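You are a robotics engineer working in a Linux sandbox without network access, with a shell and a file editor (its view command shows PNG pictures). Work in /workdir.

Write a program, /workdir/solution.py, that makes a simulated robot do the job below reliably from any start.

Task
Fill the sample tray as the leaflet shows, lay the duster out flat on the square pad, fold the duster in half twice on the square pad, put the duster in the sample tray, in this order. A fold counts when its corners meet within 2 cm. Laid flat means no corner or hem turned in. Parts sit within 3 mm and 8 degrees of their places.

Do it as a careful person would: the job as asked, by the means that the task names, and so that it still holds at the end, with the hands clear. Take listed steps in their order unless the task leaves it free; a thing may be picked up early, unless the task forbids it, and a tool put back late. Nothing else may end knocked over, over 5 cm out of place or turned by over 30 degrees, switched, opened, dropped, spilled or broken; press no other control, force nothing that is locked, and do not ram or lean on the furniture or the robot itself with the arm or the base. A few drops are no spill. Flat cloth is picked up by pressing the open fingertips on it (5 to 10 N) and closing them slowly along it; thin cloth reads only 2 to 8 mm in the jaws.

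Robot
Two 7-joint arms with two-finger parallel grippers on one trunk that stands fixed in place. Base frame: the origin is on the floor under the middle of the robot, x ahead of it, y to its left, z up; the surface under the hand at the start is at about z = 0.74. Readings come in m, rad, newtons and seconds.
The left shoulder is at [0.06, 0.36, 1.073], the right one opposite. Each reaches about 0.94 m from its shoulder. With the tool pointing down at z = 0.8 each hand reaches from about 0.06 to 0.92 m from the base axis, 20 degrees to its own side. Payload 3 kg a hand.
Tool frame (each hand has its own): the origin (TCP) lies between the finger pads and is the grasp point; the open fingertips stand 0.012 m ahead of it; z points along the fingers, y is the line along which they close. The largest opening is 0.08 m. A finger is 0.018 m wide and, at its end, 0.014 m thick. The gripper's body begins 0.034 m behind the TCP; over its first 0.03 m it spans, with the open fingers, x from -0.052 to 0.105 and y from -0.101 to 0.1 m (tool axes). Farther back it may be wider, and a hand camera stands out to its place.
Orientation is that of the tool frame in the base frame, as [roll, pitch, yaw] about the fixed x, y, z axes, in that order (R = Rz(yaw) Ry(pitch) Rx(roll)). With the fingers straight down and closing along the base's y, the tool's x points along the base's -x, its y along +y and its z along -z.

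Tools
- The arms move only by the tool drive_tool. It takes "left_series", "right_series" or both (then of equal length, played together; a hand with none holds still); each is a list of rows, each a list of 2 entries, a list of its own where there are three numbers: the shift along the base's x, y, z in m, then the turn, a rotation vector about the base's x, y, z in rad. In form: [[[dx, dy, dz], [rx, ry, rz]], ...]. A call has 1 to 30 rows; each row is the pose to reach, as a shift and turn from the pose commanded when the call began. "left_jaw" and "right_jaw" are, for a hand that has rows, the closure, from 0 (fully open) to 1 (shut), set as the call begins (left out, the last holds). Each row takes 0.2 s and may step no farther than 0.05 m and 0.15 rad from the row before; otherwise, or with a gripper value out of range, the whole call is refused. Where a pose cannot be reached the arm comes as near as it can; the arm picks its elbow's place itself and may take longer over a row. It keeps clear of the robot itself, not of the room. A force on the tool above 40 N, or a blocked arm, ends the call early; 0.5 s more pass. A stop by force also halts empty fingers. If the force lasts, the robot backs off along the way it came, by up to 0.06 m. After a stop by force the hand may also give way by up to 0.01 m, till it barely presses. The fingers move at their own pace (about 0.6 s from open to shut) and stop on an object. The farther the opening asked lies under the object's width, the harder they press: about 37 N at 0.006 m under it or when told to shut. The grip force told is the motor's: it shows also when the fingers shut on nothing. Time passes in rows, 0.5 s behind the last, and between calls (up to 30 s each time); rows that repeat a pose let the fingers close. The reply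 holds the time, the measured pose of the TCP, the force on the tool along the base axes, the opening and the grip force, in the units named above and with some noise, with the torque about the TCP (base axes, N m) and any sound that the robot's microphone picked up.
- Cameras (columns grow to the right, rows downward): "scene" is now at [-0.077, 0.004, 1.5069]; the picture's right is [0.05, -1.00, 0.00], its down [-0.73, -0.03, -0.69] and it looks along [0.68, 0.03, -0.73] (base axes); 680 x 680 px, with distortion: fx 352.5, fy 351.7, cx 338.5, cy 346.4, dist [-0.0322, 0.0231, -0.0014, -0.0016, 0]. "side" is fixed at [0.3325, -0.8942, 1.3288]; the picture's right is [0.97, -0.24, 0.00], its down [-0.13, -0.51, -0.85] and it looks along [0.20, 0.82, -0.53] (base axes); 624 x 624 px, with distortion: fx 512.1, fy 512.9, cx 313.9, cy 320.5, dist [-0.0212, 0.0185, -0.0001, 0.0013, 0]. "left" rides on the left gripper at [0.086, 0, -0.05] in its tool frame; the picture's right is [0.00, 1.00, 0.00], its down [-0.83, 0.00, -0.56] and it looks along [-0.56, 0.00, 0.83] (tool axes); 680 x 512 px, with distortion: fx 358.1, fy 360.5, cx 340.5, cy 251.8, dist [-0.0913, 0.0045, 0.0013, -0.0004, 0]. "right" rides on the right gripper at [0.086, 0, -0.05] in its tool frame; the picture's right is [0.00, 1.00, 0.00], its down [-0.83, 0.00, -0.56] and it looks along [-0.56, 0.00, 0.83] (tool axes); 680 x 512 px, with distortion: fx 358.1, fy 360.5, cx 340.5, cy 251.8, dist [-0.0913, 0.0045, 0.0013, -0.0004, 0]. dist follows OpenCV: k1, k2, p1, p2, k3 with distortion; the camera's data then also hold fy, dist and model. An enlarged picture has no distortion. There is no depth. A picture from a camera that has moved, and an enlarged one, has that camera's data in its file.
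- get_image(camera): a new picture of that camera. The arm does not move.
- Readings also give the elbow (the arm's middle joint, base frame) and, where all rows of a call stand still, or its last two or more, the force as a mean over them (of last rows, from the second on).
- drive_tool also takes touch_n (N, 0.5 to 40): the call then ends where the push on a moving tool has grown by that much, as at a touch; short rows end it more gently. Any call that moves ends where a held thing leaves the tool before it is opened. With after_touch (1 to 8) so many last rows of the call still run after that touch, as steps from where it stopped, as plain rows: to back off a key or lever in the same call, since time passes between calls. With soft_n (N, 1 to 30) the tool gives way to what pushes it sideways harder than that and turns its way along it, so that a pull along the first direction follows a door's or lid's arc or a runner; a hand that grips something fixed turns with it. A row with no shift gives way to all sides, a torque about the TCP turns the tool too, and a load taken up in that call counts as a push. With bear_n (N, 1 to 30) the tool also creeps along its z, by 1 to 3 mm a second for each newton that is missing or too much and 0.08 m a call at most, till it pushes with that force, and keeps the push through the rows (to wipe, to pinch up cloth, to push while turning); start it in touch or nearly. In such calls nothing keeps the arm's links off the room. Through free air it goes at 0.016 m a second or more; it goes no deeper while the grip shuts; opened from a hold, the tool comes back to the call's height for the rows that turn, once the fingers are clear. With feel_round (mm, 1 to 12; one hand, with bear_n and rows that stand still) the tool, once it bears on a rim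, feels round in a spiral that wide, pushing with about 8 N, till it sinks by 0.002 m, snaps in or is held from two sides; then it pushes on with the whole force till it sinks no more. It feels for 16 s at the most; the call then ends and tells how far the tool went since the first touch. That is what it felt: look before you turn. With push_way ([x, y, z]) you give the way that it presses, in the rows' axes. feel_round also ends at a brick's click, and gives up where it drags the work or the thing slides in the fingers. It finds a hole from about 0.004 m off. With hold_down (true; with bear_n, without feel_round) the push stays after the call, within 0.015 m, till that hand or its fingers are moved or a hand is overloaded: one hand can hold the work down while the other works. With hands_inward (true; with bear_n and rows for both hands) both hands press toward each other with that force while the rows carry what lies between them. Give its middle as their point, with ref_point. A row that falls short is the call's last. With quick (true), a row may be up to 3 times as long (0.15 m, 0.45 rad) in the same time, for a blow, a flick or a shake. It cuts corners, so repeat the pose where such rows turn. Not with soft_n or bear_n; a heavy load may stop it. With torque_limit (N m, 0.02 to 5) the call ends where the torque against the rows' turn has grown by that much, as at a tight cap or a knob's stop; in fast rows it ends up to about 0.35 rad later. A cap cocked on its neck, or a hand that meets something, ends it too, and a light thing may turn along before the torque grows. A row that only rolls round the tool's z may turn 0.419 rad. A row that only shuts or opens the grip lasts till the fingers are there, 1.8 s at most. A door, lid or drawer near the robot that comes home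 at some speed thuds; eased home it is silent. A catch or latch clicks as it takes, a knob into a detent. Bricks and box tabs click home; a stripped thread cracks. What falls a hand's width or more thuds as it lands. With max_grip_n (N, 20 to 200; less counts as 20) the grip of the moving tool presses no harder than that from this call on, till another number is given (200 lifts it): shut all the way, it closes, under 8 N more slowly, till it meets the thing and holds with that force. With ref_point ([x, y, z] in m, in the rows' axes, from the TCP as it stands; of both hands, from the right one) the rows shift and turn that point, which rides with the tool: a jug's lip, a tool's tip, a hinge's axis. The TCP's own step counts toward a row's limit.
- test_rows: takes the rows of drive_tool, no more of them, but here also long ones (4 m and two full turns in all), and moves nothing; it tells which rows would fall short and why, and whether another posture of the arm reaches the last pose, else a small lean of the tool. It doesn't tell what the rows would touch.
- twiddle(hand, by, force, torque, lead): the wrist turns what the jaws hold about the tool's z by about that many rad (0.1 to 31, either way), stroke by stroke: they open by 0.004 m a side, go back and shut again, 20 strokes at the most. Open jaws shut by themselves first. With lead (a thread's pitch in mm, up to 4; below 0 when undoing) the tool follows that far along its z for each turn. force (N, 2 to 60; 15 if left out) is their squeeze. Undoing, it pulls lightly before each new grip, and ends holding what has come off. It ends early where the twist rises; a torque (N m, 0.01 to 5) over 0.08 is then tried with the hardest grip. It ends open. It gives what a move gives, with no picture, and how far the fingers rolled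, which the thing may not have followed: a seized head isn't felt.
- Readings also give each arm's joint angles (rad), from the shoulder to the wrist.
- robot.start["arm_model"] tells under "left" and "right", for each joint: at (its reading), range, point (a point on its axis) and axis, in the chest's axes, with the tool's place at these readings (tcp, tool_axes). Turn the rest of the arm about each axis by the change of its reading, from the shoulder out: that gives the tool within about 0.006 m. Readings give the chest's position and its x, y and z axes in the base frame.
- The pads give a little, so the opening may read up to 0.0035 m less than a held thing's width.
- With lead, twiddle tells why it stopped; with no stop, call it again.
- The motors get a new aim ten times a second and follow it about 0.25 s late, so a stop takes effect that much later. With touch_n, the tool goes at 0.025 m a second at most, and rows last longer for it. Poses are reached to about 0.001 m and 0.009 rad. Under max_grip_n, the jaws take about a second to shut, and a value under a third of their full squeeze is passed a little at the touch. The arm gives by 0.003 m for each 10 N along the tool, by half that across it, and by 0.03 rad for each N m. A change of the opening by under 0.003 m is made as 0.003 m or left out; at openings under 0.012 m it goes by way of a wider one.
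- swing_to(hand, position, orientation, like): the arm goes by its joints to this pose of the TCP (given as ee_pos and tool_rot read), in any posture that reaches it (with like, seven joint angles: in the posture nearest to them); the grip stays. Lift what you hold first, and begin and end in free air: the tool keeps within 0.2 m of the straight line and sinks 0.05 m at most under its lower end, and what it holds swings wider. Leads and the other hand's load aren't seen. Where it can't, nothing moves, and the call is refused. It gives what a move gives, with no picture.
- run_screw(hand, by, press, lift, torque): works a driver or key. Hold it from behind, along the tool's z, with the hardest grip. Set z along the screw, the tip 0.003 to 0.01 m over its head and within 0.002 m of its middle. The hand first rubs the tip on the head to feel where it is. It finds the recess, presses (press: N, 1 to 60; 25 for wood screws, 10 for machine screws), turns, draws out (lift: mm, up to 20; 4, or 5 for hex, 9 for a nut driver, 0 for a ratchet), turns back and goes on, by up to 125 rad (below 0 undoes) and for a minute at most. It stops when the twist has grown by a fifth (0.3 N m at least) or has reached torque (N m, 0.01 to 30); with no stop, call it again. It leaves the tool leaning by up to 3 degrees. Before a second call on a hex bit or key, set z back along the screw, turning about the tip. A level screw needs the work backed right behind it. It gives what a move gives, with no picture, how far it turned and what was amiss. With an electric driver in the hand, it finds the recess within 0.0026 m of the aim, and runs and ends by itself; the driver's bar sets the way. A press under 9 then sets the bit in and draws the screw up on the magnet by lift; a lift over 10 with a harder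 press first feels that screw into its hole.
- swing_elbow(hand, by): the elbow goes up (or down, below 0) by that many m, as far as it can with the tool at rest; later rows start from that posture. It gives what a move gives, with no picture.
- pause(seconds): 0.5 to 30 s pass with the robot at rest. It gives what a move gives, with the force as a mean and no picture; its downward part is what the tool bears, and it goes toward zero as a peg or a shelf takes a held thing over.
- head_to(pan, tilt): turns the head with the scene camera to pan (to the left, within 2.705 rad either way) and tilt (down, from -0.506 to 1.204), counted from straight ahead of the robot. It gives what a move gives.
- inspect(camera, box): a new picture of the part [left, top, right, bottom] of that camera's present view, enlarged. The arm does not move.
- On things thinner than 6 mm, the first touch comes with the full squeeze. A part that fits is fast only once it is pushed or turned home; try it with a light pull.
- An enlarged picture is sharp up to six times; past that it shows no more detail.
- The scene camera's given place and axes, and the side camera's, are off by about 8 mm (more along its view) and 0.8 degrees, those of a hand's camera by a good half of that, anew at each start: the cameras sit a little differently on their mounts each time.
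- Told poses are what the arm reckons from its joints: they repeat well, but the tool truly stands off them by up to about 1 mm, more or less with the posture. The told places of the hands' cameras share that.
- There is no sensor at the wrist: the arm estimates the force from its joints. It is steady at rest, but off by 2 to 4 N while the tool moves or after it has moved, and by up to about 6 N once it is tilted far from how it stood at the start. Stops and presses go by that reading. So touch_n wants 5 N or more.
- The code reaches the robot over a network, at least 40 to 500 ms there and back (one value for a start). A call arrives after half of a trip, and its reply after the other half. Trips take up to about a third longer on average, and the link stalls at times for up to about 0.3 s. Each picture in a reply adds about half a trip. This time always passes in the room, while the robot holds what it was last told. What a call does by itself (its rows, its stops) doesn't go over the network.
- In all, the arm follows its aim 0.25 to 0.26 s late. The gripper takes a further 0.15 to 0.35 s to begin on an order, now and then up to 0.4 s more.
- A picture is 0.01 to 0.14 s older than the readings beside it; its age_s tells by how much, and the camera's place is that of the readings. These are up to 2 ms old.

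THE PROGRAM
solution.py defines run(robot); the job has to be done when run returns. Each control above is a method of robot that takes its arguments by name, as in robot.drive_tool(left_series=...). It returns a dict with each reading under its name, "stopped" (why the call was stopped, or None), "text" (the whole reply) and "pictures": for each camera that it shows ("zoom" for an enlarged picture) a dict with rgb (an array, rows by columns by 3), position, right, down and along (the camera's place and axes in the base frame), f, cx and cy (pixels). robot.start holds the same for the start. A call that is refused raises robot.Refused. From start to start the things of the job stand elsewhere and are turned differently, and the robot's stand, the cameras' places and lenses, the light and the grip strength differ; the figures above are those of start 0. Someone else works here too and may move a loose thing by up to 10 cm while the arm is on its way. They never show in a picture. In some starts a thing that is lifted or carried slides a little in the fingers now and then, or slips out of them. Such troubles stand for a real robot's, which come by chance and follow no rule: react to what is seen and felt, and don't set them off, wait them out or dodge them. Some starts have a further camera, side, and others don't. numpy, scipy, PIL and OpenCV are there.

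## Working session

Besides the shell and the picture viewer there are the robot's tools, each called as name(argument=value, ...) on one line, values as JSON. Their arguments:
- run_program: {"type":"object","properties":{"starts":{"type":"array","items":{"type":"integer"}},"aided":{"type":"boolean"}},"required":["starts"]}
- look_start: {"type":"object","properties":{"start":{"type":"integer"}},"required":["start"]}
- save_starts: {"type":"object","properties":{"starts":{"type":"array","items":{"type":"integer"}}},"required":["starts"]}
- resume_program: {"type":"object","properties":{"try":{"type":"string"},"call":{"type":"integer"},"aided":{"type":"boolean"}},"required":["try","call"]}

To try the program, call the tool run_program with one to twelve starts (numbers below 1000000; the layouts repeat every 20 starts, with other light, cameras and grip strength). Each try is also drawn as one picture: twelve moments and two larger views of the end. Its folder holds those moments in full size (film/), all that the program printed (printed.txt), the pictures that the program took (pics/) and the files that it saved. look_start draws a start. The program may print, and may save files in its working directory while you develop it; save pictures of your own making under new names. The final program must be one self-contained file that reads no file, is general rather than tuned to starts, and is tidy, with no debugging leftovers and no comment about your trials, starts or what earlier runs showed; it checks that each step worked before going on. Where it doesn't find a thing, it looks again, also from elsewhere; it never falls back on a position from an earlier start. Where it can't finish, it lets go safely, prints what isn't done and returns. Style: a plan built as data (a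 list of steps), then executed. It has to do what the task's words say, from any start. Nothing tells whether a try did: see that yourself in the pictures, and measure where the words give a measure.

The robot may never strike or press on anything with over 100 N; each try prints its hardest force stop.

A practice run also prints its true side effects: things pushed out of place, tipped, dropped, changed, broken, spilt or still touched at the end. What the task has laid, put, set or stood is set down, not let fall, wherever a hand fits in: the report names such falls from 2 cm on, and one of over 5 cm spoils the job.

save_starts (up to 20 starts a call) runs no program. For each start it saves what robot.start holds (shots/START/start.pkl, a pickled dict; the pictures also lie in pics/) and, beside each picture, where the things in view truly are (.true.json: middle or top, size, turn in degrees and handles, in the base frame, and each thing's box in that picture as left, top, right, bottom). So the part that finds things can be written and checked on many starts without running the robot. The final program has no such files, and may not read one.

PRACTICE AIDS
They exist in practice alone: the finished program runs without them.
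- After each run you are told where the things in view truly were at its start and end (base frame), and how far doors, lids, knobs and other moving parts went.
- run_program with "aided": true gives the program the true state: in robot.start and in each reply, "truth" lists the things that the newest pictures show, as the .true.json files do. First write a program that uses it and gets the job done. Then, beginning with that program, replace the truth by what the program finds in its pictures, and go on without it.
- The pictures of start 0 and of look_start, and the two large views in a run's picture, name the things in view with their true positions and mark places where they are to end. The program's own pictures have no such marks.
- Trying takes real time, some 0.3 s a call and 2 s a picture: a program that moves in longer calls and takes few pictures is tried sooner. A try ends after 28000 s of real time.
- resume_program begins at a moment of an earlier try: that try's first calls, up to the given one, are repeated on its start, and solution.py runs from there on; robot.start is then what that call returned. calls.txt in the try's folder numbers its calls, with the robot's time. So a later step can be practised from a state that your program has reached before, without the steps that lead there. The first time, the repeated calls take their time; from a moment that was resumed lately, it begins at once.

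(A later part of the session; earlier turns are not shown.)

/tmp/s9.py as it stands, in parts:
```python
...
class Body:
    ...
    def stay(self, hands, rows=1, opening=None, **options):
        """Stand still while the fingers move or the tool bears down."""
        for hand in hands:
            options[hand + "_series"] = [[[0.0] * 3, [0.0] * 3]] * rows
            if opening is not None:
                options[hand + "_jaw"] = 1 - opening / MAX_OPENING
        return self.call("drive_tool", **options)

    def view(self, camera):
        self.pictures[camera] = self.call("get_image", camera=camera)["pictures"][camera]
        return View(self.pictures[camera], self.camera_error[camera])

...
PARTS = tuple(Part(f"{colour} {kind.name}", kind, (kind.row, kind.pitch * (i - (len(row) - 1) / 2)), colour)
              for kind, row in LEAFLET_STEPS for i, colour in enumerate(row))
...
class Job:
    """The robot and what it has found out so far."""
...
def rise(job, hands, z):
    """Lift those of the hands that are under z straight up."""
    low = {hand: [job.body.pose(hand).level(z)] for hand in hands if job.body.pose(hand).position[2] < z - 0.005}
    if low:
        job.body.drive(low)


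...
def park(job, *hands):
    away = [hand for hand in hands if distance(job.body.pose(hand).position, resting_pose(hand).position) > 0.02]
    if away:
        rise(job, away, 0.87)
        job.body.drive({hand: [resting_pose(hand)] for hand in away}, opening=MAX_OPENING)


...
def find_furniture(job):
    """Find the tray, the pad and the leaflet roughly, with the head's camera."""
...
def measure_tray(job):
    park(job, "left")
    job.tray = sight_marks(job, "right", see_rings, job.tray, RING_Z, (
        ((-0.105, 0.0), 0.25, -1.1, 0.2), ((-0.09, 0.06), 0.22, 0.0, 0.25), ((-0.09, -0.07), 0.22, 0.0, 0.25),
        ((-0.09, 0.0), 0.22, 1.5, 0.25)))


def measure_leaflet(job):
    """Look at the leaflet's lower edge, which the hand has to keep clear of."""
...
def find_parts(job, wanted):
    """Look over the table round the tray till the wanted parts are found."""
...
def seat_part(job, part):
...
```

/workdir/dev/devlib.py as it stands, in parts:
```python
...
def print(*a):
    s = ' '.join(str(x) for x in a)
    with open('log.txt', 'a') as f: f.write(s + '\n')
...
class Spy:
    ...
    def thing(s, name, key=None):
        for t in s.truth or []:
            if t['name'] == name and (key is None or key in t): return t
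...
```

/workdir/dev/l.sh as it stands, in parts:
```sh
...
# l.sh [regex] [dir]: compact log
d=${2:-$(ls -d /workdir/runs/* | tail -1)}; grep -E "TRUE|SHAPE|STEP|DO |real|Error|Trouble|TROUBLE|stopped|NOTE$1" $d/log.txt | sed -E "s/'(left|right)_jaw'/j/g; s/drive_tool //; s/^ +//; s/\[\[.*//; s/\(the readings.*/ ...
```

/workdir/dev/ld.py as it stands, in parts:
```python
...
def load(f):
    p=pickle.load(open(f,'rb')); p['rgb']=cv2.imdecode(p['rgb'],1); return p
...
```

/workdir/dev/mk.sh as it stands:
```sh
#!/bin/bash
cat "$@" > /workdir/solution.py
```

```bash
cd /workdir; grep -H "^real" runs/028*/log.txt runs/037*/log.txt; for d in runs/028* runs/037*; do grep -oE "t=[0-9.]+" $d/log.txt | tail -1; done | tr '\n' ' '; ls runs/037_start3 | head -30; cat runs/037_start3/printed.txt | tail -5; grep -n "" runs/037_start3/log.txt | grep -E "DO|SHAPE|Laying" | cut -c1-150 | tail -20
```

```text
runs/028_start10/log.txt:real 439.3741500377655
runs/028_start13/log.txt:real 466.2083752155304
runs/028_start15/log.txt:real 425.44609904289246
runs/028_start3/log.txt:real 401.71971893310547
runs/028_start4/log.txt:real 411.1352016925812
runs/028_start7/log.txt:real 402.00833678245544
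runs/037_start0/log.txt:real 2153.035376548767
runs/037_start1/log.txt:real 2226.4930856227875
runs/037_start10/log.txt:real 815.021950006485
runs/037_start11/log.txt:real 1946.7383799552917
runs/037_start3/log.txt:real 415.14702796936035
runs/037_start5/log.txt:real 979.9146113395691
runs/037_start7/log.txt:real 1556.3301916122437
runs/037_start9/log.txt:real 737.5081481933594
t=267.6 t=312.4 t=269.4 t=251.8 t=266.6 t=248.6 t=902.2 t=924.0 t=336.8 t=763.0 t=161.1 t=429.8 t=573.8 t=286.1 calls.txt
film
film.png
log.txt
p003.pkl
p005.pkl
p007.pkl
p009.pkl
p011.pkl
p013.pkl
p016.pkl
p018.pkl
p020.pkl
p022.pkl
p025.pkl
p027.pkl
p036.pkl
p050.pkl
p052.pkl
p054.pkl
p058.pkl
p062.pkl
p066.pkl
p070.pkl
pics
printed.txt
solution.py
30:  SHAPE [27] t=51 0.334 size [216 153] sides [188 158 146 111] clean [0.0, 0.5, 0.0, 0.5] n19 [ 0.606  0.387 -0.388]
32:  DO trail
58:  SHAPE [52] t=112 0.874 size [317 303] sides [354 258 274 123] clean [0.3, 1.0, 0.6, 0.0] n39 [ 0.922 -0.231 -0.161]
60:  DO trail
61:Laying the duster out: the duster is out of reach
```

```bash
cd /workdir; cat > dev/e9.py <<'EOF'
def tell(robot,part,job):
    t=robot.thing(part.name.replace('copper','brown').replace(' ',' sample '))
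    tr=robot.thing('sample tray','centre')
    if t: print('  TRUE',part.name,t['centre'],'tilt',t['tilt'],'tray',tr and (tr['centre'],tr['yaw']))
@dev
def run(robot):
    job=Job(robot); b=job.body
    find_furniture(job); l0=job.leaflet; measure_tray(job); measure_leaflet(job); find_parts(job,PARTS)
    print('frames',job.tray,job.pad,job.leaflet,b.camera_error); print('NOTE leaflet',l0,job.leaflet,len(job.loose))
    for part in PARTS:
        for attempt in range(2):
            try: seat_part(job,part); break
            except Trouble as t:
                print('TROUBLE',part.name,t); b.view('right'); tell(robot,part,job); b.stay(['right'],opening=0.05); rise(job,['right'],0.85)
        tell(robot,part,job)
    park(job,'right')
EOF
dev/mk.sh src/*.py dev/devlib.py dev/e9.py; python -c "import solution"
```

```text
(no output)
```

run_program(starts=[23,21,22,26,28,32,34,36,37,39,40,45], aided=true)

```text
start 23: the program ran to its end; ended at 212 s after 164 calls; force stops 0; side effects: none; picture: runs/053_start23/film.png
truly, at the start (base frame, m): gold sample reflector middle [0.486, -0.447, 0.754], turned -140.0 degrees; white sample reflector middle [0.514, -0.619, 0.754], turned 155.0 degrees; silver sample reflector middle [0.61, -0.456, 0.754], turned 102.0 degrees; brown sample reflector middle [0.707, -0.509, 0.754], turned -25.0 degrees; black sample reflector middle [0.908, -0.576, 0.754], turned -153.0 degrees; blue sample lens middle [0.523, -0.508, 0.751], turned -23.0 degrees; pink sample lens middle [0.554, -0.45, 0.751], turned -90.0 degrees; red sample lens middle [0.431, -0.515, 0.751], turned -137.0 degrees; purple sample lens middle [0.615, -0.526, 0.751], turned -101.0 degrees; yellow sample lens middle [0.789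, -0.503, 0.751], turned 169.0 degrees; green sample lens middle [0.634, -0.589, 0.751], turned 126.0 degrees; duster middle [0.604, 0.394, 0.754], its own corners [[0.561, 0.469, 0.741], [0.535, 0.389, 0.741], [0.667, 0.304, 0.741], [0.645, 0.385, 0.759]], 34% lying open; square pad top [0.6, 0.075, 0.742], turned -90.0 degrees; sample tray top [0.667, -0.26, 0.745], turned -90.0 degrees; sample tray middle [0.6, -0.26, 0.754], turned -90.0 degrees
truly, at the end (base frame, m): gold sample reflector middle [0.523, -0.208, 0.759], turned -139.0 degrees; white sample reflector middle [0.523, -0.311, 0.759], turned 155.0 degrees; silver sample reflector middle [0.524, -0.155, 0.759], turned 103.0 degrees; brown sample reflector middle [0.524, -0.363, 0.759], turned -25.0 degrees; black sample reflector middle [0.908, -0.576, 0.754], turned -153.0 degrees; blue sample lens middle [0.464, -0.282, 0.756], turned -22.0 degrees; pink sample lens middle [0.464, -0.326, 0.756], turned -90.0 degrees; red sample lens middle [0.464, -0.149, 0.756], turned -136.0 degrees; purple sample lens middle [0.464, -0.369, 0.756], turned -103.0 degrees; yellow sample lens middle [0.464, -0.194, 0.756], turned -145.0 degrees; green sample lens middle [0.464, -0.238, 0.756], turned 126.0 degrees; duster middle [0.604, 0.394, 0.754], its own corners [[0.561, 0.469, 0.741], [0.535, 0.389, 0.741], [0.667, 0.304, 0.741], [0.645, 0.385, 0.759]], 34% lying open; square pad top [0.6, 0.075, 0.742], turned -90.0 degrees; sample tray top [0.667, -0.26, 0.745], turned -90.0 degrees; strap box middle [0.4, 0.805, 0.751], turned -95.0 degrees; folded blue t-shirt middle [0.648, 0.723, 0.769], turned -89.0 degrees

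start 21: the program ran to its end; ended at 492 s after 288 calls; force stops 0; side effects: none; picture: runs/053_start21/film.png
truly, at the start (base frame, m): gold sample reflector middle [0.341, -0.322, 0.754], turned -174.0 degrees; white sample reflector middle [0.451, -0.336, 0.754], turned 88.0 degrees; silver sample reflector middle [0.64, -0.443, 0.754], turned 44.0 degrees; brown sample reflector middle [0.504, -0.482, 0.754], turned 103.0 degrees; black sample reflector middle [0.69, -0.352, 0.754], turned 105.0 degrees; blue sample lens middle [0.579, -0.446, 0.751], turned -49.0 degrees; pink sample lens middle [0.524, -0.355, 0.751], turned 136.0 degrees; red sample lens middle [0.4, -0.471, 0.751], turned 146.0 degrees; purple sample lens middle [0.599, -0.296, 0.751], turned -114.0 degrees; yellow sample lens middle [0.534, -0.3, 0.751], turned -91.0 degrees; green sample lens middle [0.709, -0.179, 0.751], turned -37.0 degrees; duster middle [0.49, 0.508, 0.754], its own corners [[0.47, 0.59, 0.741], [0.415, 0.528, 0.741], [0.545, 0.42, 0.743], [0.608, 0.482, 0.741]], 36% lying open; square pad top [0.5, 0.225, 0.742], turned -90.0 degrees; sample tray top [0.566, -0.11, 0.745], turned -90.0 degrees; sample tray leaflet middle [0.85, -0.162, 0.873], turned -90.0 degrees; sample tray middle [0.5, -0.11, 0.754], turned -90.0 degrees
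truly, at the end (base frame, m): gold sample reflector middle [0.421, -0.061, 0.759], turned -143.0 degrees; white sample reflector middle [0.423, -0.164, 0.759], turned 88.0 degrees; silver sample reflector middle [0.421, -0.009, 0.759], turned 44.0 degrees; brown sample reflector middle [0.423, -0.216, 0.759], turned 103.0 degrees; black sample reflector middle [0.422, -0.112, 0.759], turned 151.0 degrees; blue sample lens middle [0.363, -0.136, 0.756], turned -48.0 degrees; pink sample lens middle [0.364, -0.18, 0.756], turned 136.0 degrees; red sample lens middle [0.362, -0.003, 0.756], turned 145.0 degrees; purple sample lens middle [0.364, -0.223, 0.756], turned -113.0 degrees; yellow sample lens middle [0.362, -0.048, 0.756], turned -90.0 degrees; green sample lens middle [0.362, -0.092, 0.756], turned 53.0 degrees; duster middle [0.49, 0.508, 0.754], its own corners [[0.47, 0.59, 0.741], [0.415, 0.528, 0.741], [0.545, 0.42, 0.743], [0.608, 0.482, 0.741]], 36% lying open; square pad top [0.5, 0.225, 0.742], turned -90.0 degrees; sample tray top [0.564, -0.111, 0.745], turned -89.0 degrees; folded blue t-shirt middle [0.549, 0.873, 0.769], turned -89.0 degrees; folded blue t-shirt middle [0.556, 0.876, 0.749], turned -91.0 degrees

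start 22: the program ran to its end; ended at 245 s after 179 calls; force stops 0; side effects: none; picture: runs/053_start22/film.png
truly, at the start (base frame, m): gold sample reflector middle [0.539, -0.476, 0.754], turned -6.0 degrees; white sample reflector middle [0.646, -0.527, 0.754], turned 93.0 degrees; silver sample reflector middle [0.682, -0.46, 0.754], turned 156.0 degrees; brown sample reflector middle [0.566, -0.406, 0.754], turned 7.0 degrees; black sample reflector middle [0.762, -0.51, 0.754], turned 175.0 degrees; blue sample lens middle [0.435, -0.469, 0.751], turned 5.0 degrees; pink sample lens middle [0.504, -0.555, 0.751], turned -31.0 degrees; red sample lens middle [0.651, -0.597, 0.751], turned 165.0 degrees; purple sample lens middle [0.754, -0.396, 0.751], turned -12.0 degrees; yellow sample lens middle [0.442, -0.559, 0.751], turned 164.0 degrees; green sample lens middle [0.702, -0.572, 0.751], turned 26.0 degrees; duster middle [0.624, 0.401, 0.755], its own corners [[0.551, 0.478, 0.741], [0.566, 0.385, 0.741], [0.704, 0.328, 0.742], [0.696, 0.498, 0.741]], 36% lying open; square pad top [0.55, 0.125, 0.742], turned -90.0 degrees; sample tray top [0.617, -0.21, 0.745], turned -90.0 degrees; sample tray middle [0.55, -0.21, 0.754], turned -90.0 degrees
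truly, at the end (base frame, m): gold sample reflector middle [0.473, -0.157, 0.759], turned -7.0 degrees; white sample reflector middle [0.474, -0.261, 0.759], turned 93.0 degrees; silver sample reflector middle [0.473, -0.105, 0.759], turned 156.0 degrees; brown sample reflector middle [0.475, -0.313, 0.759], turned 8.0 degrees; black sample reflector middle [0.473, -0.209, 0.759], turned 175.0 degrees; blue sample lens middle [0.414, -0.232, 0.756], turned 37.0 degrees; pink sample lens middle [0.414, -0.276, 0.756], turned -31.0 degrees; red sample lens middle [0.414, -0.099, 0.756], turned 165.0 degrees; purple sample lens middle [0.414, -0.319, 0.756], turned 18.0 degrees; yellow sample lens middle [0.414, -0.144, 0.756], turned 164.0 degrees; green sample lens middle [0.415, -0.187, 0.756], turned 25.0 degrees; duster middle [0.624, 0.401, 0.755], its own corners [[0.551, 0.478, 0.741], [0.566, 0.385, 0.741], [0.704, 0.328, 0.742], [0.696, 0.498, 0.741]], 36% lying open; square pad top [0.55, 0.125, 0.742], turned -90.0 degrees; sample tray top [0.617, -0.21, 0.745], turned -90.0 degrees; folded blue t-shirt middle [0.598, 0.773, 0.769], turned -89.0 degrees; strap box middle [0.35, 0.855, 0.751], turned -95.0 degrees

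start 26: the program ran to its end; ended at 351 s after 180 calls; force stops 0; side effects: none; picture: runs/053_start26/film.png
truly, at the start (base frame, m): gold sample reflector middle [0.518, -0.546, 0.754], turned -168.0 degrees; white sample reflector middle [0.451, -0.338, 0.754], turned -7.0 degrees; silver sample reflector middle [0.53, -0.448, 0.754], turned 41.0 degrees; brown sample reflector middle [0.664, -0.529, 0.754], turned 33.0 degrees; black sample reflector middle [0.694, -0.379, 0.754], turned -6.0 degrees; blue sample lens middle [0.427, -0.431, 0.751], turned -57.0 degrees; pink sample lens middle [0.532, -0.363, 0.751], turned -107.0 degrees; red sample lens middle [0.339, -0.449, 0.751], turned -4.0 degrees; purple sample lens middle [0.354, -0.385, 0.751], turned 97.0 degrees; yellow sample lens middle [0.389, -0.337, 0.751], turned -97.0 degrees; green sample lens middle [0.606, -0.384, 0.751], turned 66.0 degrees; duster middle [0.594, 0.476, 0.753], its own corners [[0.541, 0.539, 0.741], [0.518, 0.456, 0.742], [0.674, 0.396, 0.741], [0.636, 0.492, 0.748]], 39% lying open; square pad top [0.5, 0.175, 0.742], turned -90.0 degrees; sample tray top [0.567, -0.16, 0.745], turned -90.0 degrees; sample tray middle [0.5, -0.16, 0.754], turned -90.0 degrees; sample tray leaflet middle [0.856, -0.18, 0.873], turned -86.0 degrees
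truly, at the end (base frame, m): gold sample reflector middle [0.425, -0.108, 0.759], turned -163.0 degrees; white sample reflector middle [0.424, -0.212, 0.759], turned -15.0 degrees; silver sample reflector middle [0.425, -0.057, 0.759], turned 41.0 degrees; brown sample reflector middle [0.425, -0.264, 0.759], turned 32.0 degrees; black sample reflector middle [0.425, -0.16, 0.759], turned -6.0 degrees; blue sample lens middle [0.366, -0.182, 0.756], turned -57.0 degrees; pink sample lens middle [0.366, -0.227, 0.756], turned -106.0 degrees; red sample lens middle [0.365, -0.051, 0.756], turned -4.0 degrees; purple sample lens middle [0.366, -0.271, 0.756], turned 102.0 degrees; yellow sample lens middle [0.365, -0.095, 0.756], turned -97.0 degrees; green sample lens middle [0.365, -0.139, 0.756], turned 77.0 degrees; duster middle [0.594, 0.476, 0.753], its own corners [[0.541, 0.539, 0.741], [0.518, 0.456, 0.742], [0.674, 0.396, 0.741], [0.636, 0.492, 0.748]], 39% lying open; square pad top [0.5, 0.175, 0.742], turned -90.0 degrees; sample tray top [0.567, -0.16, 0.745], turned -90.0 degrees; folded blue t-shirt middle [0.548, 0.823, 0.769], turned -89.0 degrees; folded blue t-shirt middle [0.555, 0.826, 0.749], turned -91.0 degrees

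start 28: the program ran to its end; ended at 250 s after 175 calls; force stops 0; side effects: none; picture: runs/053_start28/film.png
truly, at the start (base frame, m): gold sample reflector middle [0.54, -0.456, 0.754], turned 112.0 degrees; white sample reflector middle [0.571, -0.535, 0.754], turned -15.0 degrees; silver sample reflector middle [0.784, -0.476, 0.754], turned -99.0 degrees; brown sample reflector middle [0.46, -0.578, 0.754], turned -107.0 degrees; black sample reflector middle [0.72, -0.457, 0.754], turned 15.0 degrees; blue sample lens middle [0.507, -0.512, 0.751], turned -179.0 degrees; pink sample lens middle [0.472, -0.462, 0.751], turned 83.0 degrees; red sample lens middle [0.664, -0.521, 0.751], turned -85.0 degrees; purple sample lens middle [0.657, -0.47, 0.751], turned 98.0 degrees; yellow sample lens middle [0.811, -0.596, 0.751], turned 148.0 degrees; green sample lens middle [0.809, -0.351, 0.751], turned -125.0 degrees; duster middle [0.607, 0.392, 0.755], its own corners [[0.565, 0.457, 0.741], [0.535, 0.386, 0.741], [0.658, 0.295, 0.742], [0.633, 0.411, 0.758]], 37% lying open; square pad top [0.6, 0.075, 0.742], turned -90.0 degrees; sample tray top [0.667, -0.26, 0.745], turned -90.0 degrees; sample tray middle [0.6, -0.26, 0.754], turned -90.0 degrees
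truly, at the end (base frame, m): gold sample reflector middle [0.523, -0.207, 0.759], turned 112.0 degrees; white sample reflector middle [0.524, -0.312, 0.759], turned -16.0 degrees; silver sample reflector middle [0.524, -0.156, 0.759], turned -69.0 degrees; brown sample reflector middle [0.524, -0.364, 0.759], turned -107.0 degrees; black sample reflector middle [0.525, -0.26, 0.759], turned 15.0 degrees; blue sample lens middle [0.465, -0.282, 0.756], turned -179.0 degrees; pink sample lens middle [0.464, -0.326, 0.756], turned 82.0 degrees; red sample lens middle [0.464, -0.15, 0.756], turned -85.0 degrees; purple sample lens middle [0.465, -0.369, 0.756], turned 104.0 degrees; yellow sample lens middle [0.465, -0.193, 0.756], turned 148.0 degrees; green sample lens middle [0.465, -0.237, 0.756], turned -35.0 degrees; duster middle [0.607, 0.392, 0.755], its own corners [[0.565, 0.457, 0.741], [0.535, 0.386, 0.741], [0.658, 0.295, 0.742], [0.633, 0.411, 0.758]], 37% lying open; square pad top [0.6, 0.075, 0.742], turned -90.0 degrees; sample tray top [0.667, -0.26, 0.745], turned -90.0 degrees; strap box middle [0.4, 0.805, 0.751], turned -95.0 degrees; folded blue t-shirt middle [0.648, 0.723, 0.769], turned -89.0 degrees

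start 32: the program ran to its end; ended at 304 s after 180 calls; force stops 0; side effects: none; picture: runs/053_start32/film.png
truly, at the start (base frame, m): gold sample reflector middle [0.33, -0.466, 0.754], turned 28.0 degrees; white sample reflector middle [0.524, -0.461, 0.754], turned 90.0 degrees; silver sample reflector middle [0.418, -0.404, 0.754], turned 172.0 degrees; brown sample reflector middle [0.505, -0.546, 0.754], turned -101.0 degrees; black sample reflector middle [0.709, -0.289, 0.754], turned 60.0 degrees; blue sample lens middle [0.662, -0.546, 0.751], turned 137.0 degrees; pink sample lens middle [0.398, -0.53, 0.751], turned -84.0 degrees; red sample lens middle [0.45, -0.573, 0.751], turned 79.0 degrees; purple sample lens middle [0.704, -0.38, 0.751], turned -137.0 degrees; yellow sample lens middle [0.516, -0.394, 0.751], turned 78.0 degrees; green sample lens middle [0.591, -0.492, 0.751], turned 159.0 degrees; duster middle [0.535, 0.419, 0.757], its own corners [[0.532, 0.492, 0.741], [0.479, 0.433, 0.741], [0.588, 0.346, 0.742], [0.61, 0.508, 0.742]], 35% lying open; square pad top [0.5, 0.125, 0.742], turned -90.0 degrees; sample tray top [0.567, -0.21, 0.745], turned -90.0 degrees; sample tray middle [0.5, -0.21, 0.754], turned -90.0 degrees; sample tray leaflet middle [0.858, -0.215, 0.873], turned -87.0 degrees
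truly, at the end (base frame, m): gold sample reflector middle [0.424, -0.158, 0.759], turned 15.0 degrees; white sample reflector middle [0.424, -0.262, 0.759], turned 74.0 degrees; silver sample reflector middle [0.424, -0.107, 0.759], turned 171.0 degrees; brown sample reflector middle [0.425, -0.315, 0.759], turned -102.0 degrees; black sample reflector middle [0.425, -0.211, 0.759], turned 134.0 degrees; blue sample lens middle [0.366, -0.232, 0.756], turned 136.0 degrees; pink sample lens middle [0.365, -0.275, 0.756], turned -83.0 degrees; red sample lens middle [0.366, -0.101, 0.756], turned 78.0 degrees; purple sample lens middle [0.366, -0.321, 0.756], turned -77.0 degrees; yellow sample lens middle [0.366, -0.145, 0.756], turned 77.0 degrees; green sample lens middle [0.366, -0.188, 0.756], turned 167.0 degrees; duster middle [0.535, 0.419, 0.757], its own corners [[0.532, 0.492, 0.741], [0.479, 0.433, 0.741], [0.588, 0.346, 0.742], [0.61, 0.508, 0.742]], 35% lying open; square pad top [0.5, 0.125, 0.742], turned -90.0 degrees; sample tray top [0.567, -0.21, 0.745], turned -90.0 degrees; folded blue t-shirt middle [0.548, 0.773, 0.769], turned -89.0 degrees; folded blue t-shirt middle [0.555, 0.776, 0.749], turned -91.0 degrees

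start 34: the program ran to its end; ended at 311 s after 177 calls; force stops 0; side effects: none; picture: runs/053_start34/film.png
truly, at the start (base frame, m): gold sample reflector middle [0.594, -0.419, 0.754], turned -114.0 degrees; white sample reflector middle [0.703, -0.455, 0.754], turned -63.0 degrees; silver sample reflector middle [0.5, -0.56, 0.754], turned 140.0 degrees; brown sample reflector middle [0.744, -0.55, 0.754], turned -41.0 degrees; black sample reflector middle [0.751, -0.336, 0.754], turned 169.0 degrees; blue sample lens middle [0.786, -0.45, 0.751], turned -107.0 degrees; pink sample lens middle [0.663, -0.395, 0.751], turned 80.0 degrees; red sample lens middle [0.534, -0.382, 0.751], turned 130.0 degrees; purple sample lens middle [0.547, -0.491, 0.751], turned 95.0 degrees; yellow sample lens middle [0.477, -0.448, 0.751], turned -175.0 degrees; green sample lens middle [0.444, -0.367, 0.751], turned 24.0 degrees; duster middle [0.681, 0.441, 0.756], its own corners [[0.646, 0.509, 0.741], [0.619, 0.435, 0.742], [0.748, 0.372, 0.741], [0.767, 0.538, 0.745]], 35% lying open; square pad top [0.6, 0.175, 0.742], turned -90.0 degrees; sample tray top [0.667, -0.16, 0.745], turned -90.0 degrees; sample tray middle [0.6, -0.16, 0.754], turned -90.0 degrees; sample tray leaflet middle [0.935, -0.202, 0.873], turned -85.0 degrees
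truly, at the end (base frame, m): gold sample reflector middle [0.524, -0.107, 0.759], turned -110.0 degrees; white sample reflector middle [0.524, -0.211, 0.759], turned -64.0 degrees; silver sample reflector middle [0.523, -0.056, 0.759], turned 140.0 degrees; brown sample reflector middle [0.524, -0.263, 0.759], turned -41.0 degrees; black sample reflector middle [0.524, -0.159, 0.759], turned 169.0 degrees; blue sample lens middle [0.465, -0.182, 0.756], turned -93.0 degrees; pink sample lens middle [0.465, -0.226, 0.756], turned 69.0 degrees; red sample lens middle [0.465, -0.05, 0.756], turned 131.0 degrees; purple sample lens middle [0.465, -0.27, 0.756], turned 96.0 degrees; yellow sample lens middle [0.464, -0.094, 0.756], turned -174.0 degrees; green sample lens middle [0.465, -0.138, 0.756], turned 23.0 degrees; duster middle [0.681, 0.441, 0.756], its own corners [[0.646, 0.509, 0.741], [0.619, 0.435, 0.742], [0.748, 0.372, 0.741], [0.767, 0.538, 0.745]], 35% lying open; square pad top [0.6, 0.175, 0.742], turned -90.0 degrees; sample tray top [0.667, -0.16, 0.745], turned -90.0 degrees; strap box middle [0.4, 0.905, 0.751], turned -95.0 degrees; folded blue t-shirt middle [0.648, 0.823, 0.769], turned -89.0 degrees

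start 36: the program ran to its end; ended at 259 s after 178 calls; force stops 0; side effects: none; picture: runs/053_start36/film.png
truly, at the start (base frame, m): gold sample reflector middle [0.387, -0.466, 0.754], turned -158.0 degrees; white sample reflector middle [0.498, -0.457, 0.754], turned 97.0 degrees; silver sample reflector middle [0.441, -0.605, 0.754], turned 123.0 degrees; brown sample reflector middle [0.752, -0.435, 0.754], turned 164.0 degrees; black sample reflector middle [0.529, -0.636, 0.754], turned -19.0 degrees; blue sample lens middle [0.45, -0.515, 0.751], turned -108.0 degrees; pink sample lens middle [0.656, -0.464, 0.751], turned -37.0 degrees; red sample lens middle [0.618, -0.607, 0.751], turned -51.0 degrees; purple sample lens middle [0.553, -0.491, 0.751], turned -179.0 degrees; yellow sample lens middle [0.776, -0.488, 0.751], turned 3.0 degrees; green sample lens middle [0.79, -0.549, 0.751], turned -151.0 degrees; duster middle [0.636, 0.357, 0.753], its own corners [[0.561, 0.407, 0.741], [0.57, 0.332, 0.741], [0.725, 0.305, 0.741], [0.746, 0.436, 0.741]], 36% lying open; square pad top [0.55, 0.075, 0.742], turned -90.0 degrees; sample tray top [0.616, -0.26, 0.745], turned -90.0 degrees; sample tray middle [0.55, -0.26, 0.754], turned -90.0 degrees
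truly, at the end (base frame, m): gold sample reflector middle [0.474, -0.207, 0.759], turned -170.0 degrees; white sample reflector middle [0.475, -0.312, 0.759], turned 97.0 degrees; silver sample reflector middle [0.474, -0.156, 0.759], turned 136.0 degrees; brown sample reflector middle [0.474, -0.364, 0.759], turned 165.0 degrees; black sample reflector middle [0.475, -0.26, 0.759], turned -17.0 degrees; blue sample lens middle [0.416, -0.282, 0.756], turned -108.0 degrees; pink sample lens middle [0.415, -0.327, 0.756], turned -37.0 degrees; red sample lens middle [0.415, -0.15, 0.756], turned -51.0 degrees; purple sample lens middle [0.416, -0.37, 0.756], turned -180.0 degrees; yellow sample lens middle [0.416, -0.195, 0.756], turned 77.0 degrees; green sample lens middle [0.414, -0.237, 0.756], turned -151.0 degrees; duster middle [0.636, 0.357, 0.753], its own corners [[0.561, 0.407, 0.741], [0.57, 0.332, 0.741], [0.725, 0.305, 0.741], [0.746, 0.436, 0.741]], 36% lying open; square pad top [0.55, 0.075, 0.742], turned -90.0 degrees; sample tray top [0.617, -0.26, 0.745], turned -90.0 degrees; strap box middle [0.35, 0.805, 0.751], turned -95.0 degrees; folded blue t-shirt middle [0.599, 0.723, 0.769], turned -89.0 degrees

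start 37: the program ran to its end; ended at 277 s after 177 calls; force stops 0; side effects: none; picture: runs/053_start37/film.png
truly, at the start (base frame, m): gold sample reflector middle [0.554, -0.485, 0.754], turned -42.0 degrees; white sample reflector middle [0.438, -0.549, 0.754], turned 140.0 degrees; silver sample reflector middle [0.664, -0.494, 0.754], turned 148.0 degrees; brown sample reflector middle [0.568, -0.356, 0.754], turned -128.0 degrees; black sample reflector middle [0.479, -0.437, 0.754], turned -28.0 degrees; blue sample lens middle [0.64, -0.408, 0.751], turned -105.0 degrees; pink sample lens middle [0.413, -0.421, 0.751], turned 152.0 degrees; red sample lens middle [0.728, -0.428, 0.751], turned -11.0 degrees; purple sample lens middle [0.836, -0.42, 0.751], turned 28.0 degrees; yellow sample lens middle [0.727, -0.378, 0.751], turned 78.0 degrees; green sample lens middle [0.674, -0.337, 0.751], turned 156.0 degrees; duster middle [0.593, 0.453, 0.756], its own corners [[0.508, 0.518, 0.741], [0.534, 0.448, 0.742], [0.67, 0.359, 0.741], [0.666, 0.563, 0.741]], 36% lying open; square pad top [0.55, 0.175, 0.742], turned -90.0 degrees; sample tray top [0.617, -0.16, 0.745], turned -90.0 degrees; sample tray middle [0.55, -0.16, 0.754], turned -90.0 degrees; sample tray leaflet middle [0.887, -0.148, 0.873], turned -91.0 degrees
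truly, at the end (base frame, m): gold sample reflector middle [0.474, -0.108, 0.759], turned -42.0 degrees; white sample reflector middle [0.474, -0.212, 0.759], turned 140.0 degrees; silver sample reflector middle [0.475, -0.056, 0.759], turned 148.0 degrees; brown sample reflector middle [0.474, -0.264, 0.759], turned -129.0 degrees; black sample reflector middle [0.475, -0.159, 0.759], turned -28.0 degrees; blue sample lens middle [0.416, -0.182, 0.756], turned -105.0 degrees; pink sample lens middle [0.415, -0.227, 0.756], turned 153.0 degrees; red sample lens middle [0.416, -0.05, 0.756], turned -12.0 degrees; purple sample lens middle [0.415, -0.271, 0.756], turned 28.0 degrees; yellow sample lens middle [0.416, -0.093, 0.756], turned 108.0 degrees; green sample lens middle [0.415, -0.139, 0.756], turned 157.0 degrees; duster middle [0.593, 0.453, 0.756], its own corners [[0.508, 0.518, 0.741], [0.534, 0.448, 0.742], [0.67, 0.359, 0.741], [0.666, 0.563, 0.741]], 36% lying open; square pad top [0.55, 0.175, 0.742], turned -90.0 degrees; sample tray top [0.617, -0.16, 0.745], turned -90.0 degrees; folded blue t-shirt middle [0.598, 0.823, 0.769], turned -89.0 degrees; strap box middle [0.35, 0.905, 0.751], turned -95.0 degrees

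start 39: the program ran to its end; ended at 252 s after 179 calls; force stops 0; side effects: none; picture: runs/053_start39/film.png
truly, at the start (base frame, m): gold sample reflector middle [0.607, -0.455, 0.754], turned -90.0 degrees; white sample reflector middle [0.55, -0.35, 0.754], turned -48.0 degrees; silver sample reflector middle [0.519, -0.434, 0.754], turned -143.0 degrees; brown sample reflector middle [0.797, -0.455, 0.754], turned -145.0 degrees; black sample reflector middle [0.53, -0.515, 0.754], turned -80.0 degrees; blue sample lens middle [0.386, -0.399, 0.751], turned -58.0 degrees; pink sample lens middle [0.67, -0.346, 0.751], turned 151.0 degrees; red sample lens middle [0.374, -0.346, 0.751], turned 48.0 degrees; purple sample lens middle [0.463, -0.426, 0.751], turned -180.0 degrees; yellow sample lens middle [0.41, -0.48, 0.751], turned -9.0 degrees; green sample lens middle [0.6, -0.518, 0.751], turned -7.0 degrees; duster middle [0.532, 0.485, 0.755], its own corners [[0.465, 0.575, 0.741], [0.469, 0.479, 0.741], [0.619, 0.42, 0.741], [0.648, 0.525, 0.741]], 35% lying open; square pad top [0.5, 0.175, 0.742], turned -90.0 degrees; sample tray top [0.566, -0.16, 0.745], turned -90.0 degrees; sample tray middle [0.5, -0.16, 0.754], turned -90.0 degrees; sample tray leaflet middle [0.869, -0.155, 0.873], turned -91.0 degrees
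truly, at the end (base frame, m): gold sample reflector middle [0.425, -0.107, 0.759], turned -90.0 degrees; white sample reflector middle [0.424, -0.212, 0.759], turned -44.0 degrees; silver sample reflector middle [0.424, -0.056, 0.759], turned -141.0 degrees; brown sample reflector middle [0.425, -0.264, 0.759], turned -144.0 degrees; black sample reflector middle [0.425, -0.159, 0.759], turned -80.0 degrees; blue sample lens middle [0.365, -0.183, 0.756], turned -58.0 degrees; pink sample lens middle [0.366, -0.227, 0.756], turned 151.0 degrees; red sample lens middle [0.366, -0.049, 0.756], turned 48.0 degrees; purple sample lens middle [0.366, -0.27, 0.756], turned -180.0 degrees; yellow sample lens middle [0.366, -0.093, 0.756], turned -11.0 degrees; green sample lens middle [0.365, -0.138, 0.756], turned -7.0 degrees; duster middle [0.532, 0.485, 0.755], its own corners [[0.465, 0.575, 0.741], [0.469, 0.479, 0.741], [0.619, 0.42, 0.741], [0.648, 0.525, 0.741]], 35% lying open; square pad top [0.5, 0.175, 0.742], turned -90.0 degrees; sample tray top [0.567, -0.16, 0.745], turned -90.0 degrees; folded blue t-shirt middle [0.549, 0.823, 0.769], turned -89.0 degrees; folded blue t-shirt middle [0.556, 0.826, 0.749], turned -91.0 degrees

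start 40: the program ran to its end; ended at 272 s after 178 calls; force stops 0; side effects: none; picture: runs/053_start40/film.png
truly, at the start (base frame, m): gold sample reflector middle [0.425, -0.36, 0.754], turned -36.0 degrees; white sample reflector middle [0.524, -0.363, 0.754], turned -171.0 degrees; silver sample reflector middle [0.629, -0.297, 0.754], turned -92.0 degrees; brown sample reflector middle [0.779, -0.44, 0.754], turned -75.0 degrees; black sample reflector middle [0.79, -0.361, 0.754], turned -107.0 degrees; blue sample lens middle [0.816, -0.209, 0.751], turned 6.0 degrees; pink sample lens middle [0.667, -0.404, 0.751], turned 147.0 degrees; red sample lens middle [0.707, -0.334, 0.751], turned 170.0 degrees; purple sample lens middle [0.43, -0.474, 0.751], turned 30.0 degrees; yellow sample lens middle [0.508, -0.426, 0.751], turned 78.0 degrees; green sample lens middle [0.795, -0.297, 0.751], turned 84.0 degrees; duster middle [0.693, 0.518, 0.754], its own corners [[0.639, 0.593, 0.741], [0.629, 0.509, 0.741], [0.766, 0.445, 0.742], [0.812, 0.573, 0.741]], 36% lying open; square pad top [0.6, 0.225, 0.742], turned -90.0 degrees; sample tray top [0.667, -0.11, 0.745], turned -90.0 degrees; sample tray middle [0.6, -0.11, 0.754], turned -90.0 degrees
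truly, at the end (base frame, m): gold sample reflector middle [0.524, -0.058, 0.759], turned -42.0 degrees; white sample reflector middle [0.525, -0.162, 0.759], turned -172.0 degrees; silver sample reflector middle [0.523, -0.006, 0.759], turned -93.0 degrees; brown sample reflector middle [0.525, -0.215, 0.759], turned -74.0 degrees; black sample reflector middle [0.525, -0.11, 0.759], turned -105.0 degrees; blue sample lens middle [0.465, -0.133, 0.756], turned 81.0 degrees; pink sample lens middle [0.464, -0.176, 0.756], turned 147.0 degrees; red sample lens middle [0.464, 0.0, 0.756], turned 169.0 degrees; purple sample lens middle [0.466, -0.221, 0.756], turned 31.0 degrees; yellow sample lens middle [0.466, -0.044, 0.756], turned 78.0 degrees; green sample lens middle [0.465, -0.089, 0.756], turned 83.0 degrees; duster middle [0.693, 0.518, 0.754], its own corners [[0.639, 0.593, 0.741], [0.629, 0.509, 0.741], [0.766, 0.445, 0.742], [0.812, 0.573, 0.741]], 36% lying open; square pad top [0.6, 0.225, 0.742], turned -90.0 degrees; sample tray top [0.666, -0.11, 0.745], turned -90.0 degrees

start 45: the program ran to its end; ended at 291 s after 175 calls; force stops 0; side effects: none; picture: runs/053_start45/film.png
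truly, at the start (base frame, m): gold sample reflector middle [0.662, -0.368, 0.754], turned -24.0 degrees; white sample reflector middle [0.564, -0.459, 0.754], turned 171.0 degrees; silver sample reflector middle [0.474, -0.375, 0.754], turned 46.0 degrees; brown sample reflector middle [0.493, -0.476, 0.754], turned -20.0 degrees; black sample reflector middle [0.553, -0.37, 0.754], turned -75.0 degrees; blue sample lens middle [0.528, -0.556, 0.751], turned 13.0 degrees; pink sample lens middle [0.312, -0.359, 0.751], turned 172.0 degrees; red sample lens middle [0.409, -0.381, 0.751], turned -80.0 degrees; purple sample lens middle [0.414, -0.431, 0.751], turned 4.0 degrees; yellow sample lens middle [0.585, -0.535, 0.751], turned -35.0 degrees; green sample lens middle [0.732, -0.387, 0.751], turned -2.0 degrees; duster middle [0.439, 0.455, 0.754], its own corners [[0.385, 0.526, 0.741], [0.363, 0.448, 0.741], [0.515, 0.386, 0.741], [0.49, 0.529, 0.741]], 39% lying open; square pad top [0.45, 0.175, 0.742], turned -90.0 degrees; sample tray top [0.517, -0.16, 0.745], turned -90.0 degrees; sample tray middle [0.45, -0.16, 0.754], turned -90.0 degrees; sample tray leaflet middle [0.78, -0.094, 0.873], turned -102.0 degrees
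truly, at the end (base frame, m): gold sample reflector middle [0.374, -0.107, 0.759], turned -24.0 degrees; white sample reflector middle [0.374, -0.211, 0.759], turned 171.0 degrees; silver sample reflector middle [0.374, -0.056, 0.759], turned 43.0 degrees; brown sample reflector middle [0.373, -0.264, 0.759], turned -20.0 degrees; black sample reflector middle [0.375, -0.159, 0.759], turned -75.0 degrees; blue sample lens middle [0.315, -0.183, 0.756], turned 13.0 degrees; pink sample lens middle [0.315, -0.226, 0.756], turned -128.0 degrees; red sample lens middle [0.315, -0.05, 0.756], turned -79.0 degrees; purple sample lens middle [0.315, -0.269, 0.756], turned -41.0 degrees; yellow sample lens middle [0.315, -0.094, 0.756], turned -35.0 degrees; green sample lens middle [0.316, -0.138, 0.756], turned -2.0 degrees; duster middle [0.439, 0.455, 0.754], its own corners [[0.385, 0.526, 0.741], [0.363, 0.448, 0.741], [0.515, 0.386, 0.741], [0.49, 0.529, 0.741]], 39% lying open; square pad top [0.45, 0.175, 0.742], turned -90.0 degrees; sample tray top [0.517, -0.16, 0.745], turned -90.0 degrees; folded blue t-shirt middle [0.498, 0.823, 0.769], turned -89.0 degrees; folded blue t-shirt middle [0.505, 0.826, 0.749], turned -91.0 degrees
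```

```bash
cd /workdir; grep -H -E "TROUBLE|REFUSED|Trace" runs/053*/log.txt | sed 's/runs.053_//' | cut -c1-160; grep -h -E "SITS" runs/053*/log.txt | awk '{print $NF}' | sort -n | head -3; grep -H -E "DEPTH" runs/053*/log.txt | wc -l;  grep -H -E "FELT" runs/053*/log.txt | wc -l; grep -H "FELT" runs/053_start21/log.txt | cut -c1-120; grep -E "NOTE|frames" runs/053_start23/log.txt | cut -c1-200
```

```text
start21/log.txt:TROUBLE silver reflector it does not sit in its hole
start21/log.txt:TROUBLE silver reflector it is not in sight
start21/log.txt:TROUBLE blue lens it does not sit in its hole
start21/log.txt:TROUBLE blue lens it is not in sight
start21/log.txt:TROUBLE green lens it does not sit in its hole
start21/log.txt:TROUBLE green lens it is not in sight
start21/log.txt:TROUBLE yellow lens it does not sit in its hole
start21/log.txt:TROUBLE yellow lens it is not in sight
start21/log.txt:TROUBLE red lens it does not sit in its hole
start21/log.txt:TROUBLE red lens it is not in sight
start23/log.txt:TROUBLE black reflector it is out of reach
start23/log.txt:TROUBLE black reflector it is out of reach
0.6012259721755981
0.616998553276062
0.6259346008300781
131
36
runs/053_start21/log.txt:  FELT copper reflector [ 0.1787 -0.3993 -0.2   ]
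runs/053_start21/log.txt:  FELT silver reflector [-4.5497 -3.4906 -0.5   ]
runs/053_start21/log.txt:  FELT blue lens [-0.7333 -1.3963 -0.3   ]
runs/053_start21/log.txt:  FELT green lens [-1.1963  0.4728 -0.3   ]
frames [ 0.5984 -0.2596 -0.0018] [0.598 0.072 0.   ] [ 0.84   -0.298   0.0873] {'left': array([0., 0., 0., 0., 0., 0.]), 'right': array([ 0.0013, -0.0033, -0.0022, -0.0023,  0.0005, -0.0057]), 'scene'
NOTE leaflet [ 0.85   -0.292   0.0698] [ 0.84   -0.298   0.0873] 11
```

```bash
cd /workdir; grep -n -E "RING|DEPTH|FELT|SITS|TRUE" runs/053_start21/log.txt | sed -E 's/(\.[0-9]{2})[0-9]+ /\1 /g' | cut -c1-150 | sed -n 11,36p; grep -n -B12 "FELT silver" runs/053_start21/log.txt | sed -E "s/'(left|right)_jaw'/j/g; s/drive_tool //" | cut -c1-330 | tail -9
```

```text
71:  DEPTH black reflector [0.48 0.02 0.3   ]
75:  SITS black reflector [ 0.58 -0.2865] 0.647624671459198
76:  TRUE black reflector [0.424, -0.11, 0.759] tilt 0 tray ([0.5, -0.11, 0.754], -90.0)
86:  RING gold reflector [-0.26 -0.8256] 0.9406745433807373
89:  DEPTH gold reflector [-0.31  0.03 -0.4   ]
93:  SITS gold reflector [-0.26 -1.2263] 0.9681191444396973
94:  TRUE gold reflector [0.424, -0.059, 0.759] tilt 0 tray ([0.5, -0.11, 0.754], -90.0)
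104:  RING silver reflector [-0.37  -0.2974] 0.9542669057846069
107:  DEPTH silver reflector [-1.24  0.00  6.1   ]
109:  FELT silver reflector [-4.54 -3.49 -0.5   ]
113:  SITS silver reflector [-3.12 -2.8187] 0.955394983291626
116:  TRUE silver reflector [0.421, -0.008, 0.759] tilt 0 tray ([0.498, -0.111, 0.754], -90.0)
139:  TRUE silver reflector [0.421, -0.008, 0.759] tilt 0 tray ([0.498, -0.111, 0.754], -90.0)
141:  TRUE silver reflector [0.421, -0.008, 0.759] tilt 0 tray ([0.498, -0.111, 0.754], -90.0)
150:  RING purple lens [-1.55 -2.5508] 0.9820495843887329
153:  DEPTH purple lens [-0.25 -0.19 -1.2   ]
157:  SITS purple lens [-1.51 -1.8702] 0.8767161965370178
158:  TRUE purple lens [0.364, -0.222, 0.756] tilt 0 tray ([0.498, -0.111, 0.754], -90.0)
168:  RING pink lens [-1.80 -2.3247] 0.9831095337867737
171:  DEPTH pink lens [ 0.34  -0.22  0.2   ]
175:  SITS pink lens [-1.26 -2.6247] 0.8672930002212524
176:  TRUE pink lens [0.364, -0.179, 0.756] tilt 0 tray ([0.498, -0.111, 0.754], -90.0)
186:  RING blue lens [-1.66  -2.1509] 0.9824514389038086
189:  DEPTH blue lens [-0.23 -0.29  6.3   ]
191:  FELT blue lens [-0.73 -1.39 -0.3   ]
195:  SITS blue lens [-2.14 -3.0821] 0.8780578374862671
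101-   [82] t=136.0 {} Rx3 [0.6395, -0.4449, 0.809] F[0.1, 0.0, -2.5] o=0.0366/19.5
102-   [83] t=140.2 {} Rx12 [0.4266, -0.0078, 0.8089] F[1.6, -0.9, -1.0] o=0.0366/19.4
103-   [84] t=140.2 get_image {'camera': 'right'}
104-  RING silver reflector [-0.377  -0.2974] 0.9542669057846069
105-   [85] t=143.0 {} Rx3 [0.4232, -0.0064, 0.7854] F[1.4, -0.1, 0.1] o=0.0366/19.7
106-   [86] t=144.8 {'touch_n': 6} Rx6 [0.4232, -0.0072, 0.7771] F[0.5, -2.5, 0.2] o=0.0366/19.8 stopped in row 5 (right hand): the force on the tool changed by as much as was asked
107-  DEPTH silver reflector [-1.2497  0.0094  6.1   ]
108-   [87] t=163.1 {'bear_n': 6, 'feel_round': 5, 'push_way': [0, 0, -1]} Rx3 [0.4199, -0.0107, 0.7705] F[12.1, -1.9, 4.2] o=0.0365/20.2 the right tool went since the first touch: [-0.0039, -0.0033, -0.0001]
109:  FELT silver reflector [-4.5497 -3.4906 -0.5   ]
```

```bash
cd /workdir; cat > dev/moved.py <<'EOF'
import sys,glob,pickle,numpy as np
for d in sorted(glob.glob('/workdir/runs/'+sys.argv[1])):
    last={}
    for f in sorted(glob.glob(d+'/p*.pkl'),key=lambda f:int(f.split('/p')[-1][:-4])):
        for t in pickle.load(open(f,'rb'))['truth'] or []:
            if 'centre' not in t or 'shirt' in t['name'] or t['name']=='duster': continue
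            c=np.array(t['centre']); n=t['name']
            if n in last and np.linalg.norm(c[:2]-last[n][:2])>0.005 and abs(c[2]-last[n][2])<0.002: print(d[-12:],f[-8:],n,last[n],c)
            last[n]=c
EOF
python dev/moved.py '053*'; python dev/moved.py '028*'; python dev/moved.py '037*'; grep -h -i -E "slip|left the|slid" runs/0[2-5]*/log.txt | cut -c1-60,150-330 | sort | uniq -c | sort -rn | head
```

```text
/053_start22 p106.pkl blue sample lens [ 0.435 -0.469  0.751] [ 0.421 -0.384  0.751]
/053_start34 p105.pkl pink sample lens [ 0.663 -0.395  0.751] [ 0.713 -0.319  0.751]
/053_start36 p021.pkl brown sample reflector [ 0.752 -0.435  0.754] [ 0.719 -0.474  0.754]
s/028_start3 p108.pkl blue sample lens [ 0.523 -0.508  0.751] [ 0.581 -0.458  0.751]
      1 Laying the duster out: the duster slipped
      1    [43] t=98.2 drive_tool {'touch_n': 5} Lx18 [0.4298, 0.518.8] o=0.0/28.9 stopped in row 8 (right hand): the held thing left the tool
```

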